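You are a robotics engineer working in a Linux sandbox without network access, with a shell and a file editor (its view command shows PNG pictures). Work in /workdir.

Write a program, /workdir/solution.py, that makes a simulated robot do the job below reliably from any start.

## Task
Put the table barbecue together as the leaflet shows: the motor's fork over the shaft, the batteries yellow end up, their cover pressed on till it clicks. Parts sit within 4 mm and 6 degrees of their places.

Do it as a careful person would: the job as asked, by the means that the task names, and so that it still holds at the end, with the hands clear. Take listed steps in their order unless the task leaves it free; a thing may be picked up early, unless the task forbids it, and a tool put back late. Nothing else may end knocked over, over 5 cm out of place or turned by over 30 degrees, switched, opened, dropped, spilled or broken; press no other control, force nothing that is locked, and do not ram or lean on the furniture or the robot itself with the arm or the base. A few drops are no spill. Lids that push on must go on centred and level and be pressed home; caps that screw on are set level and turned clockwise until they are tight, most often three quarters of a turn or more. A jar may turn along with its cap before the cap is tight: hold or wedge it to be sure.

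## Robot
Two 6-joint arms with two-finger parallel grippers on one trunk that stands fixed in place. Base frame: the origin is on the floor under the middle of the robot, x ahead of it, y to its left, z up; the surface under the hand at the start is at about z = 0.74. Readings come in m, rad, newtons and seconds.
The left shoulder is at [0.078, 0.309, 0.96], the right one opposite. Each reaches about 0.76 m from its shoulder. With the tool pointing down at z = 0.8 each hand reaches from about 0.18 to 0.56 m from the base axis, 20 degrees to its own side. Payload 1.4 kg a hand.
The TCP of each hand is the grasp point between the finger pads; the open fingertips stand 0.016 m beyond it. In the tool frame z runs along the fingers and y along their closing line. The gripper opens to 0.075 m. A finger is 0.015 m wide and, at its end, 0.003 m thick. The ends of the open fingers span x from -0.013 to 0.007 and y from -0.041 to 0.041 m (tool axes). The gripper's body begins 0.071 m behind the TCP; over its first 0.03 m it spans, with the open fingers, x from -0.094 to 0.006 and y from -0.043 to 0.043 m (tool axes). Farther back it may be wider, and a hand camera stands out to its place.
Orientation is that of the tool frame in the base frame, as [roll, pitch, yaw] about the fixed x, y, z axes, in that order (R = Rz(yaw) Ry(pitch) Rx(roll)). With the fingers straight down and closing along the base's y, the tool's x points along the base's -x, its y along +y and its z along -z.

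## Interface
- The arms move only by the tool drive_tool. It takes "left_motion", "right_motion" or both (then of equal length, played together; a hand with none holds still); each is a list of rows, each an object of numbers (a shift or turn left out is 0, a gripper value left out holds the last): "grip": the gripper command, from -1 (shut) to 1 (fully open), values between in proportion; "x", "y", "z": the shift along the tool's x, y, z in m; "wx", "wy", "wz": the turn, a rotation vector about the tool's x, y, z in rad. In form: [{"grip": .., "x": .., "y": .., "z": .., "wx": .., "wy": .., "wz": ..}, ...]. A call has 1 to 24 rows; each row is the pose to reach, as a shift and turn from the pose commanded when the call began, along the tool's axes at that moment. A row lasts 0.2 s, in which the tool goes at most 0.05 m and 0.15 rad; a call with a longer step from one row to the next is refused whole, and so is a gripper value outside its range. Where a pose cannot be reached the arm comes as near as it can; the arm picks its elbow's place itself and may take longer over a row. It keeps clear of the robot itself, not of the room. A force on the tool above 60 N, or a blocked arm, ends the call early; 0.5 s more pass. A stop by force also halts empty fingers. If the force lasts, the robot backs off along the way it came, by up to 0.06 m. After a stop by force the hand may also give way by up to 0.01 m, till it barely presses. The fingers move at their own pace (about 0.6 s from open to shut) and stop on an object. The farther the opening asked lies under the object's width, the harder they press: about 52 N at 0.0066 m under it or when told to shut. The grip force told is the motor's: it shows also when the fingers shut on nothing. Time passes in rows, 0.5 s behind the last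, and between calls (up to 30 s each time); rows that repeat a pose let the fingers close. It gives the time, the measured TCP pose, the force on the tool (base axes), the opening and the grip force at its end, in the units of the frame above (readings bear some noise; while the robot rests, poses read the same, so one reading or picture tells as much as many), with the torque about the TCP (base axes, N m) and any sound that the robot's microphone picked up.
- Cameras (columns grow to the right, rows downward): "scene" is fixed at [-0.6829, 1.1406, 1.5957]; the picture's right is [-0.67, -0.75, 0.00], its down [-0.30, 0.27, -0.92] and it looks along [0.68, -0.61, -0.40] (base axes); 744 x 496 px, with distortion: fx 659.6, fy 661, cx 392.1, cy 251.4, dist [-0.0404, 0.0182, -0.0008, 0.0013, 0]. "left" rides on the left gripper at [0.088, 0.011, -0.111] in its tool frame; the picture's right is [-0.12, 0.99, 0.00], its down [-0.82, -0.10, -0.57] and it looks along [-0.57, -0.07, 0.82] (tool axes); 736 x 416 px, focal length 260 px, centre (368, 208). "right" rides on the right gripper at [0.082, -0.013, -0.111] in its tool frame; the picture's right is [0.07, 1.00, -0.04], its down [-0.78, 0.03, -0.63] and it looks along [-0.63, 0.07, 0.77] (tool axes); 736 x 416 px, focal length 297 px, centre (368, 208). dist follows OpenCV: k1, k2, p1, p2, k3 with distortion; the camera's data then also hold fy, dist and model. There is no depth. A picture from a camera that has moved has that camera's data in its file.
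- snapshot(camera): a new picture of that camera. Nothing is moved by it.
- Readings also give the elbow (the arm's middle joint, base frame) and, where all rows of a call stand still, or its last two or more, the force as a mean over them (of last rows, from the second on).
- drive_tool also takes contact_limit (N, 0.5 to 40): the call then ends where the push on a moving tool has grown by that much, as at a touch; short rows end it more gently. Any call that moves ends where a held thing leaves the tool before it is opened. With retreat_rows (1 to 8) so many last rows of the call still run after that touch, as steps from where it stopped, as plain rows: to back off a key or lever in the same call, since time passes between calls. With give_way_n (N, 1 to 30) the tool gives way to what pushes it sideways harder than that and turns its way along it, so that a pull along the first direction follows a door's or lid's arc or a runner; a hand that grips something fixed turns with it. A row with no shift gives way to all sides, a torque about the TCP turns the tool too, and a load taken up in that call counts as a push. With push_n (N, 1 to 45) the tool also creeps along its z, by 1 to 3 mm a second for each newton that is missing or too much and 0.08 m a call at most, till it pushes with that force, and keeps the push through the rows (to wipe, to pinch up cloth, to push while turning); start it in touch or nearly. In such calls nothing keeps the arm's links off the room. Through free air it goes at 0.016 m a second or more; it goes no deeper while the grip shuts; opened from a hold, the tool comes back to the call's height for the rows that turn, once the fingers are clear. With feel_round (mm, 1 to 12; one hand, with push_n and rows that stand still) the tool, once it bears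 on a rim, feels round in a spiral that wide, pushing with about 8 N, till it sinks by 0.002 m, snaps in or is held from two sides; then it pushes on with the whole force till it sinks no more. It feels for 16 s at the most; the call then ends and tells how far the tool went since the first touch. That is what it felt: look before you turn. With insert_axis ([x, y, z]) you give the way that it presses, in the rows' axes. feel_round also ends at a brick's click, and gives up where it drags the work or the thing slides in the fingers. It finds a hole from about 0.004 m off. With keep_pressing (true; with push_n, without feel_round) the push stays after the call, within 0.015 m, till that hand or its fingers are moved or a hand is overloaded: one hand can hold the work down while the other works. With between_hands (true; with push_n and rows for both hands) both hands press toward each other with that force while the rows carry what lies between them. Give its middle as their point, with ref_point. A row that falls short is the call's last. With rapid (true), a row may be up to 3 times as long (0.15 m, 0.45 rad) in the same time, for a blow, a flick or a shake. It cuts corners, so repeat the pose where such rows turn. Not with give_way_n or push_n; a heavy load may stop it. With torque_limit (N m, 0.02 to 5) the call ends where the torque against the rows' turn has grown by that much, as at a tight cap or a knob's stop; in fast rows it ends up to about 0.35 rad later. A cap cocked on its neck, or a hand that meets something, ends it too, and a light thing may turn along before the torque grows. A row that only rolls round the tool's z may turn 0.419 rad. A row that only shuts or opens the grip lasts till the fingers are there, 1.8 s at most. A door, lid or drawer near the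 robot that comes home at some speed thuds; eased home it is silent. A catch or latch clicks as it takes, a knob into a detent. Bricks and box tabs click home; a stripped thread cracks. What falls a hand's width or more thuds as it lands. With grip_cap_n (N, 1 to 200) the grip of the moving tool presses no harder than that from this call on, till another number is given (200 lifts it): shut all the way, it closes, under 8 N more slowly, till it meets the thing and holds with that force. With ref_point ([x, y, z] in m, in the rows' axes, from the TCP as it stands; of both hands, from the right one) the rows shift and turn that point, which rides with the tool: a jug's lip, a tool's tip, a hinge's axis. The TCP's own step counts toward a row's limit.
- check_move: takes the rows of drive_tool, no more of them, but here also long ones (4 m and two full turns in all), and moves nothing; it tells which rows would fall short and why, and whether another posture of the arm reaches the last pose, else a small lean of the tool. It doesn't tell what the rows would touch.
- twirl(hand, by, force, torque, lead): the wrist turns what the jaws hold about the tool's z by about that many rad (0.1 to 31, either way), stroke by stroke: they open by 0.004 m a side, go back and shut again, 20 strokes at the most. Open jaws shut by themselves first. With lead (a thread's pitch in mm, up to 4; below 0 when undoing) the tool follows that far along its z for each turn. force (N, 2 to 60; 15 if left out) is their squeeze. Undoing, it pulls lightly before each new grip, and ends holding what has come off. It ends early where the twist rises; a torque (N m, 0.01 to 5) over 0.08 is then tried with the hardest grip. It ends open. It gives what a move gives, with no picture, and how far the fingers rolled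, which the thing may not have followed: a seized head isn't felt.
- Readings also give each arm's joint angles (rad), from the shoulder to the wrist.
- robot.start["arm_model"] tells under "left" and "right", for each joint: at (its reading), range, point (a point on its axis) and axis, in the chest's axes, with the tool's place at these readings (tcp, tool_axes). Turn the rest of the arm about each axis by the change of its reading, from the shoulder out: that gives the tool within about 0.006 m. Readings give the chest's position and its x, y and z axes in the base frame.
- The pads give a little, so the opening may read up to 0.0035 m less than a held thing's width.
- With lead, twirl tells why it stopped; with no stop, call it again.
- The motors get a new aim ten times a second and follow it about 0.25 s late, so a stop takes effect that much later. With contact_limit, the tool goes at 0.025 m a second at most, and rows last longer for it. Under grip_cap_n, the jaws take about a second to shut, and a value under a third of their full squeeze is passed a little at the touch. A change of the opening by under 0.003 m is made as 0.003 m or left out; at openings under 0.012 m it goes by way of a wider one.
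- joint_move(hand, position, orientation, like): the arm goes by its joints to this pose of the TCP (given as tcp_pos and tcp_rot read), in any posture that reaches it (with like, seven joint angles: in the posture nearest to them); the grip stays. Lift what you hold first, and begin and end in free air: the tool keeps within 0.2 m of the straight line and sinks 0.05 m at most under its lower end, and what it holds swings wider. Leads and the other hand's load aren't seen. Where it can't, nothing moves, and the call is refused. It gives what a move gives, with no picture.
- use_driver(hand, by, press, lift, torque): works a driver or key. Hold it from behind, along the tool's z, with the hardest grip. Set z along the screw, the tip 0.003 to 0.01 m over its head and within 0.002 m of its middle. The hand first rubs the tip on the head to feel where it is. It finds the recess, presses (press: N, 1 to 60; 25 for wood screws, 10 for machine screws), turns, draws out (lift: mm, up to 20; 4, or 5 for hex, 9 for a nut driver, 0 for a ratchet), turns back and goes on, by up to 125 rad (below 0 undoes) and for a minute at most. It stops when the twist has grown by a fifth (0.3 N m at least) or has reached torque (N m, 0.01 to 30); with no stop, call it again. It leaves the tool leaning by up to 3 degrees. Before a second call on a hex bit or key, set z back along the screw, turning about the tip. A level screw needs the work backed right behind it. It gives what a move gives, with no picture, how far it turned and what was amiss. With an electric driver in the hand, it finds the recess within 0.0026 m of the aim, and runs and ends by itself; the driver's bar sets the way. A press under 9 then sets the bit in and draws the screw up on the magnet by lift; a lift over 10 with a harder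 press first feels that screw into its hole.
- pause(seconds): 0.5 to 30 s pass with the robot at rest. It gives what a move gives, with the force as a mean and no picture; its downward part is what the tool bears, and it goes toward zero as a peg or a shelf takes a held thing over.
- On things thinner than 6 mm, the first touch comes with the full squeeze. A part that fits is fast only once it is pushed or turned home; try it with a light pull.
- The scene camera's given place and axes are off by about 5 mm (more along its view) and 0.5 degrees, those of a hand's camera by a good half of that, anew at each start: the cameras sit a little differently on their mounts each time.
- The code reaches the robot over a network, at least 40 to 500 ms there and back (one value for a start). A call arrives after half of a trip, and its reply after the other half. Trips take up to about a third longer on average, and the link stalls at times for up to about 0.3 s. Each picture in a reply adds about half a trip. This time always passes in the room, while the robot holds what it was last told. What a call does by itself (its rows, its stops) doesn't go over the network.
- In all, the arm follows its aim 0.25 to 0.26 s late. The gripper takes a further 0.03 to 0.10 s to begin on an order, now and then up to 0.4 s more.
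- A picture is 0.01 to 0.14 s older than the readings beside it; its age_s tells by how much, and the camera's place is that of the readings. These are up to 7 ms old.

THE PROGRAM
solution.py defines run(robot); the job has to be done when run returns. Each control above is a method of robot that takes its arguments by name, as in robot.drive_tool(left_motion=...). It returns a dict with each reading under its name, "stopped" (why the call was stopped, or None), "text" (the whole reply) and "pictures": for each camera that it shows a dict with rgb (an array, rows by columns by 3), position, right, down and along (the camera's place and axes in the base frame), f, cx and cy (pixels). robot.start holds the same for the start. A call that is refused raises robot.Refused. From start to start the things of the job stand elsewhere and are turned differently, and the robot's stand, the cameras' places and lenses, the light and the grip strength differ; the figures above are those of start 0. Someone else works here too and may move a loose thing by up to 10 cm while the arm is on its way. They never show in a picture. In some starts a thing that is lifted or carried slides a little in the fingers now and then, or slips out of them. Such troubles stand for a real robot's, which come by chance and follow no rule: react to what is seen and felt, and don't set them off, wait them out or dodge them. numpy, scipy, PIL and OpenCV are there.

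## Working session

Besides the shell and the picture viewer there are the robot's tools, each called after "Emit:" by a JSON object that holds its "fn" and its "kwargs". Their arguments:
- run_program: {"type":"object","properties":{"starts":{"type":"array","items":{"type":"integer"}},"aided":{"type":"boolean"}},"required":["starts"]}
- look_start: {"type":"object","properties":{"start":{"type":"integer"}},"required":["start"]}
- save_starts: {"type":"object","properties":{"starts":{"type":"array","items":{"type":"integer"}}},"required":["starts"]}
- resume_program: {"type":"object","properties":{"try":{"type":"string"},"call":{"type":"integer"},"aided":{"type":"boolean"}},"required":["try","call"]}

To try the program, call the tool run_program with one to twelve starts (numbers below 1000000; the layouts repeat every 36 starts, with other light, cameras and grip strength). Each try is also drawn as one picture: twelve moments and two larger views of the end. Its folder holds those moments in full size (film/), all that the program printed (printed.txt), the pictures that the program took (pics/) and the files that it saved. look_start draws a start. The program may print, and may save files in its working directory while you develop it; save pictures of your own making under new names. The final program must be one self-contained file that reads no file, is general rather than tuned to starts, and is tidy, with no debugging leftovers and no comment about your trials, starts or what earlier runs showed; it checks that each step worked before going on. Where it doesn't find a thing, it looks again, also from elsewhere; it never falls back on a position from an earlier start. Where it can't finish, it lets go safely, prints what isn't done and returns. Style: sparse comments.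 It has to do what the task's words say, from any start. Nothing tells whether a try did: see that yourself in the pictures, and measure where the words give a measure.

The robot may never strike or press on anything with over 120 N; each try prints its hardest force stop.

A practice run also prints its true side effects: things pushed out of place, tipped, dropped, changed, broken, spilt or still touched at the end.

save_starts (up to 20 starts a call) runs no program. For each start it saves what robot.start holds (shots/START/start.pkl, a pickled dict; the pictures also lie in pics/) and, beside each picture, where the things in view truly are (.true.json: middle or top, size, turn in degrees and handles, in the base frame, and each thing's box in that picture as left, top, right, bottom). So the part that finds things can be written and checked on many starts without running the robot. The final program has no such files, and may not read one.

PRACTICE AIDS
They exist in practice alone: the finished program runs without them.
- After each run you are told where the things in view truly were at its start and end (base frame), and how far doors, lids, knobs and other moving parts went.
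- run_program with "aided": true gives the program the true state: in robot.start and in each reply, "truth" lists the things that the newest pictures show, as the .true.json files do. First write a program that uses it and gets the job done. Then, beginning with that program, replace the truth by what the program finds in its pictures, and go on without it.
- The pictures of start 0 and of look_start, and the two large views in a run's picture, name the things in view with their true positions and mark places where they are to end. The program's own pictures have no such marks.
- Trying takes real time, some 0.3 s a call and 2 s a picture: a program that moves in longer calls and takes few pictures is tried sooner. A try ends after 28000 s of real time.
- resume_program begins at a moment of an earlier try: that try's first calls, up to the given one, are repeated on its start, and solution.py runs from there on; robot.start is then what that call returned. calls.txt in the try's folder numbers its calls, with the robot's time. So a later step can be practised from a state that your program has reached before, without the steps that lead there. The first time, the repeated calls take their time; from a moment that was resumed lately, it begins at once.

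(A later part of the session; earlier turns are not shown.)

View /workdir/view/b.png

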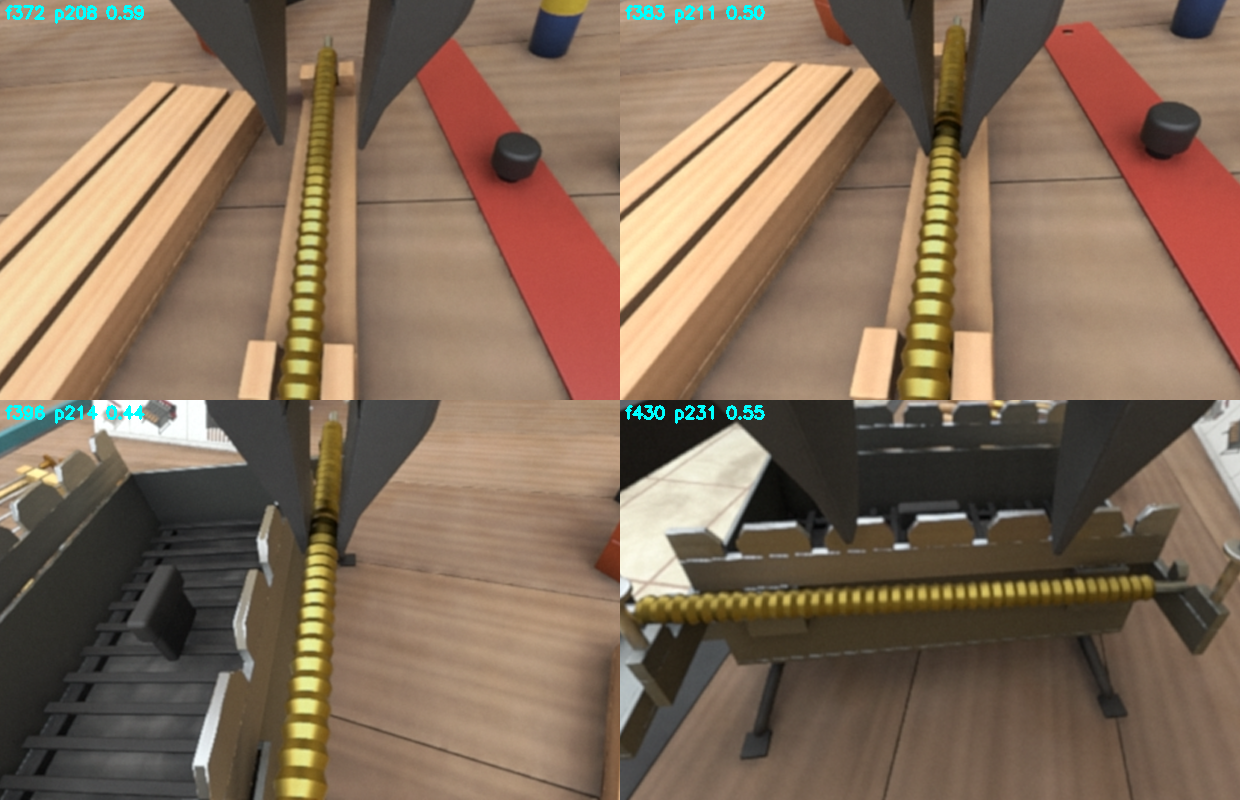

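```bash
cd /workdir && wc -l src/*.py && cat /tmp/mall | tail -60 && cat src/a_geom.py src/b_parts.py
```

```text
   243 src/a_geom.py
   215 src/b_parts.py
   251 src/c_view.py
   343 src/d_arm.py
   315 src/e_room.py
   232 src/f_find.py
   328 src/g_plan.py
   451 src/i_job.py
  2378 total
0 101s grR47 [trR47 0.48,0.00,-173] [trL10 0.45,0.00,-173] grL20 reR20 reR30 shR13 moR20 baR0 baR0 coR40 SP guR10
1 134s grR30 [trR10 0.41,-0.02,-164] grR10 reR10 reR20 shR8 moR0 baR20 (baR52) baR0 coR40 SP guR10
2 178s grR40 [trL0 0.35,0.10,-171] [trL0 0.37,0.10,-171] grL0 reR10 reR40 shR8 moR20 baR0 baL0 coR30 SP guR10
3 76s grL56 [trL30 0.42,0.03,-179] grL10 reR10 reR40 shR8 moR20 baR0 (baR52) baR0 coR20 SP guR10
4 123s grR52 [trR47 0.66,-0.09,-81] [trR40 0.66,-0.00,-126] [trL47 0.39,0.01,-171] grL10 reR10 reR30 shR8 moR0 baR0 baR40 (coR47*) coR0 SP guR10
5 70s grL40 [trL10 0.41,0.01,174] [trL0 0.39,0.03,-177] grL10 reR10 reR30 shR8 moL10 baR0 baR47 coR30 SP guR10
6 50s grL40 [trL20 0.43,0.06,-166] grL10 reR20 reR40 shR13 moR40 baR0 baR40 coR52 SP guR20
7 52s grR30 [trR20 0.43,-0.03,-174] grR10 reR10 reR30 shR8 moR0 (baR60) baR0 (baR60) baR0 coR20 SP guR10
8 42s grL40 [trR20 0.41,0.03,-177] grL10 reR10 reR40 shR8 moR0 baR47 baR47 coR20 SP guR20
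9 50s grL40 [trR0 0.39,-0.03,-131] grR10 reR10 reR10 shR21 moR0 baR0 baR0 coR30 SP guR20
10 65s grR40 [trL0 0.34,0.05,-113] grL0 reR20 reR10 shR21 moR10 baR0 baR30 coR20 SP guR30
11 60s grR30 [trR0 0.40,-0.04,-101] grR10 reR20 reR0 shR20 moR20 baR30 baR47 coR30 SP guR30
12 48s REACH-0.00 grR40 [trR30 0.39,-0.06,-170] grR10 reR0 reR10 shR8 moR0 baR0 baR30 coR0 SP guR0
13 69s [trR60 0.58,0.04,-48] grL40 [trL30 0.42,0.01,-165] grL20 reR10 reR30 shR13 moR0 baR20 baR0 (coR40*) coR10 SP guR10
14 55s grR20 [trR0 0.35,-0.05,-94] grR0 reR10 reR0 shR21 moR10 baR20 baR30 (coR40*) coR10 SP guR20
15 52s grR30 [trR20 0.40,-0.05,-175] grR10 reR10 reR20 shR8 moR0 baR47 baR0 (coR30*) coR0 SP guR0
16 72s grR40 [trR30 0.41,-0.03,-108] [trL0 0.40,-0.01,-126] grR10 reR20 reR10 shR21 moR0 baR40 baR0 coR30 SP guR20
17 55s grR10 [trR0 0.39,-0.02,-144] grR10 reR10 reR10 shR13 moR0 baR0 baR40 (coR30*) coR0 SP guR10
18 167s grL40 [trL30 0.51,0.17,119] [trL10 0.46,0.13,-178] [trL0 0.44,0.15,-169] [trL0 0.40,0.15,-160] grL0 reR30 reR52 shR21 moR0 baR40 baR30 coR52 SP guR30
19 65s grR30 [trR30 0.38,0.07,-174] grL0 reR10 reR40 shR8 moR0 baR0 baR0 coR47 SP guR10
20 50s grR0 [trR0 0.34,-0.16,-95] grR0 reR0 reR0 shR13 moR0 baR40 baR40 coR30 SP guR40
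21 45s grL30 [trL20 0.36,0.05,-173] grL0 reR10 reR30 shR8 moR10 baR40 baR0 coR40 SP guR40
22 55s grR10 [trR0 0.36,-0.04,-102] grR10 reR10 reR0 shR21 moR15 baR30 baR30 (coR47) coR10 SP guR20
23 42s grL30 [trL10 0.37,0.04,-173] grL0 reR10 reR30 shR8 moR10 baR56 baR30 coR0 SP guR0
24 53s grL0 [trR47 0.34,0.16,-164] grL0 reL20 reL15 shR13 moL0 baR0 baL56 coR52 SP guR20
25 47s grL20 [trL0 0.34,0.06,-119] grL0 reR10 reR10 shR13 moR10 baR47 baR40 coR30 SP guR40
26 51s grR0 [trR0 0.37,-0.04,-132] grR10 reR10 reR10 shR13 moR0 baR0 baR30 (coR52) coR0 SP guR10
27 72s grL10 (moL0) [trL0 0.36,0.06,-160] grL0 reR10 reR30 shR8 moL0 baR0 baL30 (coL47*) coL10 SP guR47
28 63s grR30 [trR20 0.45,-0.01,-166] grR20 reR20 reR30 shR13 moR20 baR0 baR0 coR30 SP guR20
29 46s grL47 [trR30 0.44,0.05,-169] grL20 reR20 reR40 shR13 moR0 baR40 baR47 (coR20*) coR0 SP guR20
30 55s grR30 (<the right arm finds no free way>) grL30 [trL10 0.34,-0.01,-99] grR0 reR10 reR0 shR21 moR0 baR0 baR0 coR52 SP guR52
31 55s grR30 [trR20 0.39,-0.06,-106] grR10 reR20 reR0 shR21 moR0 (baR60) baR0 baR0 coR47 SP guR20
"""Puts the table barbecue together.

Every part is found by fitting the edges of a solid model to the pictures. The hands are
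steered by where their own cameras see the part and its seat.
"""
from copy import copy
from functools import cache, partial
from itertools import product

import cv2
import numpy as np
from numpy.linalg import inv, norm
from scipy.linalg import block_diag
from scipy.sparse import csr_matrix
from scipy.sparse.csgraph import dijkstra
from scipy.spatial import ConvexHull
from scipy.spatial.transform import Rotation

MM = 0.001
DEG = np.pi / 180
UP = np.array([0.0, 0.0, 1.0])
HANDS = ("left", "right")


class Trouble(Exception):
    """A step has not worked."""


class Lost(Trouble):
    """A thing is not where it was thought to be."""

    def __init__(self, thing):
        super().__init__(f"the {thing.kind.name} is not where it should be")
        self.thing = thing


# ---------------------------------------------------------------- geometry

def pose(rotation=np.eye(3), position=(0, 0, 0)):
    count = np.broadcast_shapes(np.shape(rotation)[:-2], np.shape(position)[:-1])
    m = np.zeros(count + (4, 4))
    m[..., :3, :3], m[..., :3, 3], m[..., 3, 3] = rotation, position, 1
    return m


def shift(x=0.0, y=0.0, z=0.0):
    return pose(position=np.stack(np.broadcast_arrays(x, y, z), -1))


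def about(axis, angle):
    i, j = (axis + 1) % 3, (axis + 2) % 3
    m = np.zeros(np.shape(angle) + (3, 3))
    m[..., axis, axis] = 1
    m[..., i, i] = m[..., j, j] = np.cos(angle)
    m[..., j, i] = np.sin(angle)
    m[..., i, j] = -m[..., j, i]
    return m


rx, ry, rz = (partial(about, axis) for axis in range(3))


def turn(vector):
    matrix = Rotation.from_rotvec(np.reshape(vector, (-1, 3))).as_matrix()
    return matrix.reshape(np.shape(vector) + (3,))


def turn_of(rotation):
    return Rotation.from_matrix(rotation.reshape(-1, 3, 3)).as_rotvec().reshape(rotation.shape[:-1])


def unit(v):
    return v / np.maximum(norm(v, axis=-1, keepdims=True), 1e-12)


def wrap(angle, period=2 * np.pi):
    return (angle + period / 2) % period - period / 2


def yaw_of(m):
    return np.arctan2(m[..., 1, 0], m[..., 0, 0])


def apply(m, points):
    """The points moved by a pose, or by each of many poses."""
    origin = m[:3, 3] if m.ndim == 2 else m[..., None, :3, 3]
    return np.asarray(points) @ m[..., :3, :3].mT + origin


def nudged(m, twist):
    """The pose shifted by twist[:3] and turned about its own origin by twist[3:]."""
    return pose(turn(twist[..., 3:]) @ m[..., :3, :3], m[..., :3, 3] + twist[..., :3])


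def twist_between(a, b):
    return np.concatenate([b[..., :3, 3] - a[..., :3, 3],
                           turn_of(b[..., :3, :3] @ a[..., :3, :3].mT)], -1)


def lever(arm):
    """Maps a twist about one point to the twist about a point that lies `arm` from it."""
    m = np.eye(6)
    m[:3, 3:] = np.cross(arm, np.eye(3))
    return m


def both(rotation):
    return np.kron(np.eye(2), rotation)


def sigmas(x, y, z, roll, pitch, yaw):
    return np.array([x * MM, y * MM, z * MM, roll * DEG, pitch * DEG, yaw * DEG])


def combinations(*values):
    return [grid.ravel() for grid in np.meshgrid(*values, indexing="ij")]


# ---------------------------------------------------------------- solid models

class Solid:
    """A convex solid between two rings of corners. Edges are rows of x, y, z and a radius."""

    def __init__(self, low, high, edges=None):
        low, high = np.asarray(low, float), np.asarray(high, float)
        self.corners = np.r_[low, high]
        if edges is None:
            edges = np.r_[ring_edges(low), ring_edges(high), with_radius(np.stack([low, high], 1))]
        self.edges = edges


def with_radius(pairs):
    return np.concatenate([pairs, np.zeros((len(pairs), 2, 1))], 2)


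def ring_edges(ring):
    return with_radius(np.stack([ring, np.roll(ring, 1, 0)], 1))


def circle(centre, axis, radius):
    a = unit(np.cross(axis, np.eye(3)[np.argmin(np.abs(axis))]))
    b = np.cross(unit(np.asarray(axis, float)), a)
    t = np.arange(24)[:, None] * np.pi / 12
    return np.asarray(centre) + radius / np.cos(np.pi / 24) * (np.cos(t) * a + np.sin(t) * b)


def prism(outline, axis, low, high):
    outline = np.asarray(outline, float)
    return Solid(np.insert(outline, axis, low, 1), np.insert(outline, axis, high, 1))


def box(x0, x1, y0, y1, z0, z1):
    return prism([(x0, y0), (x1, y0), (x1, y1), (x0, y1)], 2, z0, z1)


def walls(x0, x1, y0, y1, z0, z1, t):
    return [box(x0, x1, y0, y0 + t, z0, z1), box(x0, x1, y1 - t, y1, z0, z1),
            box(x0, x0 + t, y0 + t, y1 - t, z0, z1), box(x1 - t, x1, y0 + t, y1 - t, z0, z1)]


def rod(a, b, ra, rb=None, rims=(True, True)):
    a, b = np.asarray(a, float), np.asarray(b, float)
    rb = ra if rb is None else rb
    rings = circle(a, b - a, ra), circle(b, b - a, rb)
    edges = [np.array([[[*a, side * ra], [*b, side * rb]] for side in (1, -1)])]
    edges += [ring_edges(ring) for ring, sharp in zip(rings, rims) if sharp]
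    return Solid(*rings, np.concatenate(edges))


class Shape:
    """A union of convex solids, given in millimetres, with points along its edges."""

    def __init__(self, solids, marks=(), step=2.5):
        faces = [np.unique(ConvexHull(s.corners).equations.round(3), axis=0) for s in solids]
        self.first = np.cumsum([0] + [len(f) for f in faces[:-1]])
        self.faces = (np.concatenate(faces) * [1, 1, 1, MM]).astype(np.float32)
        self.hulls = [s.corners * MM for s in solids]
        self.corners = np.concatenate(self.hulls)
        self.low, self.high = self.corners.min(0), self.corners.max(0)
        self.middle = (self.low + self.high) / 2
        self.extent = norm(self.corners - self.middle, axis=1).max()

        edges = np.concatenate([s.edges for s in solids] + list(marks)) * MM
        along = edges[:, 1] - edges[:, 0]
        length = norm(along[:, :3], axis=1)
        count = np.maximum(1, np.round(length / (step * MM))).astype(int)
        index = np.repeat(np.arange(len(edges)), count)
        share = np.concatenate([(np.arange(n) + 0.5) / n for n in count])
        samples = edges[index, 0] + share[:, None] * along[index]
        tangent = unit(along[index, :3])

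        a = unit(np.cross(tangent, [0.53, 0.64, 0.55]))
        b = np.cross(tangent, a)
        filled = sum(self.depth(samples[:, :3] + 0.4 * MM * (np.cos(t) * a + np.sin(t) * b)) > 0
                     for t in np.arange(16) * np.pi / 8)
        marked = index >= len(edges) - sum(len(m) for m in marks)
        keep = marked | (samples[:, 3] != 0) | (filled < 8)
        self.source = index[keep], share[keep]  # build: drop
        self.points, self.radius = samples[keep, :3], samples[keep, 3]
        self.tangent, self.length = tangent[keep], (length / count)[index][keep]
        probes = np.r_[self.corners, self.points]
        self.probes = probes[np.unique(np.floor(probes / 0.012), axis=0, return_index=True)[1]]

    def joined(self, pieces):
        """This shape as it looks with other shapes on it, each at a pose in its axes."""
        whole = copy(self)
        for shape, at in pieces:
            whole.first = np.r_[whole.first, len(whole.faces) + shape.first]
            whole.faces = np.r_[whole.faces, np.float32(shape.faces @ inv(at))]
            whole.points = np.r_[whole.points, apply(at, shape.points)]
            whole.tangent = np.r_[whole.tangent, shape.tangent @ at[:3, :3].T]
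            whole.radius = np.r_[whole.radius, shape.radius]
            whole.length = np.r_[whole.length, shape.length]
        return whole

    def heights(self, points):
        return self.faces[:, :3] @ points.T.astype(np.float32) + self.faces[:, 3:]

    def depth(self, points):
        """How far each point lies inside the shape; outside, about minus its distance."""
        return -np.maximum.reduceat(self.heights(points), self.first).min(0)

    def distance(self, points, within):
        """About how far each point is from the shape; only roughly where that is over `within`."""
        far = norm(points - points.clip(self.low, self.high), axis=-1)
        near = far < within
        if near.any():
            far[near] = np.maximum(-self.depth(points[near]), np.where(far[near] > 0, far[near], -1))
        return far

    def hides(self, eye, points, margin=-0.2 * MM):
        start = self.heights(eye[None]) - np.float32(margin)
        rate = self.heights(points) - np.float32(margin) - start
        rate[np.abs(rate) < 1e-9] = 1e-9
        at = -start / rate
        enter = np.maximum.reduceat(np.where(rate < 0, at, 0), self.first)
        leave = np.minimum.reduceat(np.where(rate > 0, at, 1), self.first)
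        return (np.maximum(enter, 0) < np.minimum(leave, 1)).any(0)

    def outline(self, eye):
        """Edge points as seen from the eye; those of round solids lie on the silhouette."""
        side = unit(np.cross(self.tangent, self.points - eye))
        return self.points + self.radius[:, None] * side
from a_geom import *  # build: drop


# ---------------------------------------------------------------- the kit, at its nominal size

SIDES = (1, -1)
NOTCHES, SLOTS = np.outer((38.5, 46), np.arange(6) - 2.5)
TROUGH_FLOOR = np.transpose(combinations(np.arange(-100, 101, 25), np.arange(-50, 51, 25), 45)) * MM


def trough_solids():
    solids = walls(-120.6, 120.6, -72.3, 72.3, 45.4, 109.2, 2.8)
    solids += [box(-117.8, 117.8, -69.5, 69.5, 45.4, 47.7)]
    for sx in SIDES:
        for sy in SIDES:
            solids += [box(sx * 72.4, sx * 101.4, sy * 77.4, sy * 80.3, 79.5, 109.2),
                       box(sx * 72.4, sx * 75.4, sy * 72.3, sy * 77.4, 79.5, 109.2),
                       box(sx * 98.4, sx * 101.4, sy * 72.3, sy * 77.4, 79.5, 109.2),
                       rod((sx * 112.7, sy * 52.7, 45.4), (sx * 112.7, sy * 82.6, 2), 3.7,
                           rims=(0, 0)),
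                       box(sx * 105.9, sx * 119.5, sy * 72.9, sy * 86.6, 0, 1)]
        ends = sx * 120.6, sx * 126.5
        pin = sx * 123.4, 113.8
        solids += [rod((sx * 112.7, -78.6, 3), (sx * 112.7, 78.6, 3), 3, rims=(0, 0)),
                   box(*ends, 48.3, 121.3, 88.2, 106.9),
                   prism([(85.1, 106.9), (92.6, 106.9), (92.6, 114.2), (90, 119), (85.1, 119)],
                         0, *ends),
                   prism([(121.3, 106.9), (100.6, 106.9), (100.6, 114.2), (103.2, 119),
                          (121.3, 119)], 0, *ends),
                   rod((*pin, 119), (*pin, 158), 2.9, rims=(0, 0)),
                   rod((*pin, 148), (*pin, 150), 7.6),
                   rod((*pin, 158), (*pin, 165), 2.9, 1.2, rims=(0, 1))]
    solids += walls(139.1, 181.4, 60.9, 132, 67.9, 84.2, 2.95)
    return solids + [box(142, 178.5, 63.8, 129.1, 67.9, 71.3), box(120.6, 139.1, 59, 70, 61.6, 71.3)]


def grate_solids():
    """Most of the bars have no edges, lest they be taken for their neighbours."""
    bars = [box(x - 2.6, x + 2.6, -65.5, 65.5, 6.5, 9.8) for x in np.linspace(-111, 111, 14)]
    for bar in bars[1:4] + bars[5:9] + bars[10:-1]:
        bar.edges = bar.edges[:0]
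    return ([box(-16.5, 16.5, -3.7, 3.7, 9.8, 39.8), box(-20.7, 20.7, -5.5, 5.5, 39.8, 54.4)]
            + [box(-113.5, 113.5, s * 53.1, s * 58.7, 0, 6.5) for s in SIDES] + bars)


def rest_solids():
    def flank(x, side):
        return [(x + side * 3.4, 20), (x + side * 3.4, 29), (x + side * 8.2, 36.9)]

    teeth = [flank(a, 1) + flank(b, -1)[::-1] for a, b in zip(NOTCHES, NOTCHES[1:])]
    teeth += [flank(s * NOTCHES[-1], s) + [(s * 120.3, 36.9), (s * 120.3, 20)] for s in SIDES]
    return ([box(-120.3, 120.3, -1.7, 1.7, 0, 20)] + [prism(t, 1, -1.7, 1.7) for t in teeth]
            + [box(s * 76, s * 97.4, -1.7, 1.7, -27.2, 0) for s in SIDES])


def rest_rack_solids():
    return ([box(-105.7, 105.7, -43.4, 43.4, 0, 5.7), box(-105.7, 105.7, -18.6, 18.6, 5.7, 21.8)]
            + [box(-105.7, 105.7, s * 23.9, s * 43.4, 5.7, 21.8) for s in SIDES])


def turned(*sections):
    """Round sections along x, each as its two ends, their radii and which rims are sharp."""
    return [rod((a, 0, 0), (b, 0, 0), ra, rb, rims) for a, b, ra, rb, *rims in sections]


def shaft_solids():
    return turned((-137.7, -117, 2.5, 2.5, 1, 0), (-117, 117, 6.1, 6.1, 1, 1),
                  (117, 137.7, 2.5, 2.5, 0, 1))


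def cradle_solids():
    solids = [box(-96.3, 96.3, -17.3, 17.3, 0, 4.6)]
    for s in SIDES:
        solids += [box(s * 74.2, s * 89.4, -17.3, 17.3, 4.6, 14.1)]
        solids += [box(s * 74.2, s * 89.4, t * 7.7, t * 17.3, 14.1, 21.9) for t in SIDES]
    return solids


def motor_solids():
    return ([box(-17.2, 17.2, -31.5, 31.5, 0.6, 65), box(-27.8, -17.2, -8.6, 8.6, 44.5, 46.7)]
            + [box(-27.8, -17.2, s * 4.6, s * 8.6, 33, 44.5) for s in SIDES],
            rims(13, (0, 15.2, 65.1), (0, -15.2, 65.1)))


def battery_solids():
    return ([rod((0, 0, 0.2), (0, 0, 45.6), 12.3, rims=(1, 0)),
             rod((0, 0, 45.6), (0, 0, 46.5), 12.3, 11.4, rims=(0, 1))], rims(12.3, (0, 0, 32.3)))


def cover_solids():
    mouth = box(-17.8, 17.8, -32.2, 32.2, 0.1, 1).corners[:4]
    return [box(-20.6, 20.6, -35, 35, 0.2, 28.7)], [ring_edges(mouth)]


def spit_solids():
    return turned((-135.7, -120, 6.6, 8.7, 1, 0), (-120, -85, 8.7, 9.6, 0, 0),
                  (-85, -55.8, 9.6, 7, 0, 1), (-55.8, -41.7, 6.7, 6.7, 0, 1),
                  (-41.7, 119, 2.2, 2.2, 0, 0), (119, 131.8, 4.3, 4.3, 1, 0),
                  (131.8, 135.7, 12.8, 12.8, 1, 1))


def spit_rack_solids():
    blocks = list(zip([-143.9, *(SLOTS + 4)], [*(SLOTS - 4), 143.9]))
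    return ([box(s * 57.5, s * 72.8, -143.9, 143.9, 0, 21.2) for s in SIDES]
            + [box(s * 57.5, s * 72.8, *block, 21.2, 26.3) for s in SIDES for block in blocks]
            + [box(-57.5, 57.5, s * 129.7, s * 143.9, 0, 8.9) for s in SIDES])


def guard_solids():
    return ([box(-133.7, 133.7, -20.1, 20.1, 0, 2.5), rod((0, 0, 2.5), (0, 0, 11.5), 5.2, rims=(1, 0)),
             rod((0, 0, 11.5), (0, 0, 24.7), 9.4)], rims(3.8, (123.3, 0, 2.5), (-123.3, 0, 2.5)))


def leaflet_solids():
    return [prism([(0, 0), (148, 268), (150, 0)], 1, -210, 210)]


def rims(radius, *centres):
    return [ring_edges(circle(centre, UP, radius)) for centre in centres]


DOWN = np.diag([-1.0, 1.0, -1.0])
ALONG, ACROSS, AROUND = (0, 180), (90, -90), range(0, 360, 15)
PITCHES = (-30, -15, 0, 10, 20, 30, 40, 47, 52, 56, 60)
FLAT, ALL_ROUND = range(46, 68, 2), range(-180, 180, 18)


def holds(point, headings, width, cost=0.0, pitches=PITCHES, lean=0):
    return [(*point, heading, pitch, width, cost, lean) for heading in headings for pitch in pitches]


def tip_holds(back, height, headings, width, cost):
    """Holds that fall short of a part's middle, for parts at the very end of the arm's reach."""
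    return [row for heading in headings
            for row in holds(rz(heading * DEG) @ (-back, 0, height), [heading], width, cost, FLAT)]


class Holds:
    """Ways to grip a kind of part: the pads' middle, the tool's axes, the width and a cost."""

    def __init__(self, families):
        rows = np.reshape(sum(families, []), (-1, 8))
        heading, pitch, width, cost, lean = rows[:, 3:].T
        self.points, self.widths = rows[:, :3] * MM, width * MM
        self.axes = rx(lean * DEG) @ rz(heading * DEG) @ ry(-pitch * DEG) @ DOWN
        self.costs = cost + ((pitch / 40) ** 2 - pitch.clip(None, 0) / 40).clip(None, 2.5)
        self.usual = (heading % 45 == 0) & (pitch % 10 == 0) & (cost < 1.1)
        self.rows = rows  # dev


class Kind:
    """A kind of thing. `yaws` are the turns that leave it the same, `twins` those that nearly do,
    and `lies` those that it can rest in. `lift` and `entry` tell how deep it sits in its rack and
    in its seat, `slack` how loosely, and `play` how far the jaws open past it. It counts as seen
    when the share `plain` of its edges is found."""

    def __init__(self, name, shape, yaws=ALONG, twins=(), lies=(np.eye(3),), holds=(), lift=10,
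                 entry=0, slack=(1, 1), play=14, plain=0.4):
        self.name, self.shape, self.holds, self.plain = name, shape, Holds(holds), plain
        self.turns = pose(rz(np.array(yaws) * DEG))
        middle = shift(z=shape.middle[2])
        self.twins = [middle @ pose(twin) @ inv(middle) for twin in twins]
        self.lies = [pose(lie, -(shape.corners @ lie[2]).min() * UP) for lie in lies]
        self.lift, self.entry, self.play = lift * MM, entry * MM, play * MM
        self.slack = np.multiply(slack, MM)


QUARTER = np.pi / 2
TROUGH = Kind("trough", Shape(trough_solids()), (0,), play=9, plain=0.35, holds=(
    [holds((x, s * 70.9, 93), ALONG, 2.5, abs(x) / 150) for s in SIDES for x in (-45, 0, 45)]
    + [holds((t * 87, s * 74.9, 95), ALONG, 10.8, 0.7) for s in SIDES for t in SIDES]
    + [holds((s * 119.2, y, 93), ACROSS, 2.5, 0.4) for s in SIDES for y in (-30, 15)]))
GRATE = Kind("grate", Shape(grate_solids()), entry=62, slack=(4, 4), plain=0.33,
             holds=[holds((0, 0, 46), ALONG, 11.6), holds((0, 0, 46), ACROSS, 42.4, 0.6)]
             + [holds((0, 0, 48), ACROSS, 42.4, 1, (-22, -8))])
REST = Kind("spit rest", Shape(rest_solids()), lies=[rx(QUARTER)], lift=22, entry=27, play=8,
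            holds=[holds((x, 0, 19), ALONG, 3.3, abs(x) / 60) for x in (-38.5, 0, 38.5)])
SHAFT = Kind("worm shaft", Shape(shaft_solids()), lift=14, entry=11, slack=(3, 1.4), play=9,
             plain=0.28, holds=[holds((x, 0, 2), ALONG, 13.4, abs(x) / 35 + 0.4 * (lean == 0), lean=lean)
                                for x in (-40, 0, 40) for lean in (0, -8)])
MOTOR = Kind("motor", Shape(*motor_solids(), 1.5), (0,), [rz(np.pi), rx(np.pi), ry(np.pi)],
             [rx(k * QUARTER) for k in range(4)] + [ry(QUARTER), ry(-77 * DEG)], entry=12.5,
             holds=[holds((0, 0, 50), ALONG, 63.4), holds((0, 0, 58), ACROSS, 34.6, 0.4)])
BATTERY = Kind("battery", Shape(*battery_solids(), 1.5), AROUND, [ry(np.pi)],
               [ry(k * QUARTER) for k in range(3)], entry=30,
               holds=[holds((0, 0, 40), AROUND, 25), tip_holds(4, 44, (0, 5, 10), 25, 2),
                      tip_holds(7, 46, (0, 5, 10), 25, 4)])
COVER = Kind("battery cover", Shape(*cover_solids(), 1.5), ALONG, [rx(np.pi)],
             [np.eye(3), rx(QUARTER), ry(QUARTER)], entry=28,
             holds=[holds((0, 0, 17), ACROSS, 41.6), holds((0, 0, 21), ALONG, 70.5, 3),
                    tip_holds(14, 21, ACROSS, 41.6, 1.5), tip_holds(26, 22, ACROSS, 41.6, 2.5),
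                    tip_holds(14, 22, ALONG, 70.5, 4.5)])
SPIT = Kind("spit", Shape(spit_solids()), (0,), lift=14, entry=17, slack=(3, 1.2), play=6,
            holds=[holds((x, 0, 0), ALONG, 3.8, x / 100) for x in (0, 35)]
            + [holds((-80, 0, 0), ALONG, 18, 1)])
GUARD = Kind("cog guard", Shape(*guard_solids()), entry=16,
             holds=[holds((0, 0, 17), AROUND, 19.2), tip_holds(4, 21, AROUND, 19.2, 2)])
REST_RACK = Kind("rack of the rests", Shape(rest_rack_solids()))
CRADLE = Kind("cradle of the shaft", Shape(cradle_solids()))
SPIT_RACK = Kind("rack of the spits", Shape(spit_rack_solids()), (0,))
LEAFLET = Kind("leaflet", Shape(leaflet_solids(), step=6), (0,))

# What each rack holds, where, and how loosely.
STOCK = {REST_RACK: [(REST, (0, s * 21.2, 31.8), sigmas(2, 1.5, 0.5, 3, 0.2, 0.4)) for s in SIDES],
         CRADLE: [(SHAFT, (0, 0, 21.9), sigmas(2, 0.8, 0.5, 0, 0.2, 0.4))],
         SPIT_RACK: [(SPIT, (-37.9, y, 23.5), sigmas(2, 1.2, 0.7, 0, 0.3, 0.6)) for y in SLOTS]}

# The leaflet's steps, with each part's seat in the trough's axes: its place and its turn.
STEPS = ([(GRATE, (0, 0, 47.7), 0)]
         + [(REST, (0, s * 74.85, 110.5), 0) for s in SIDES]
         + [(SHAFT, (0, 96.6, 110.6), 0), (MOTOR, (160.25, 96.45, 72.1), 0)]
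         + [(BATTERY, (160.25, 96.45 + s * 15.2, 106.3), 0) for s in SIDES]
         + [(COVER, (160.25, 96.45, 131), 0)]
         + [(SPIT, (x, -37.9, 133.6), 90) for x in NOTCHES[::-1]]
         + [(GUARD, (0, 113.8, 150), 0)])
```

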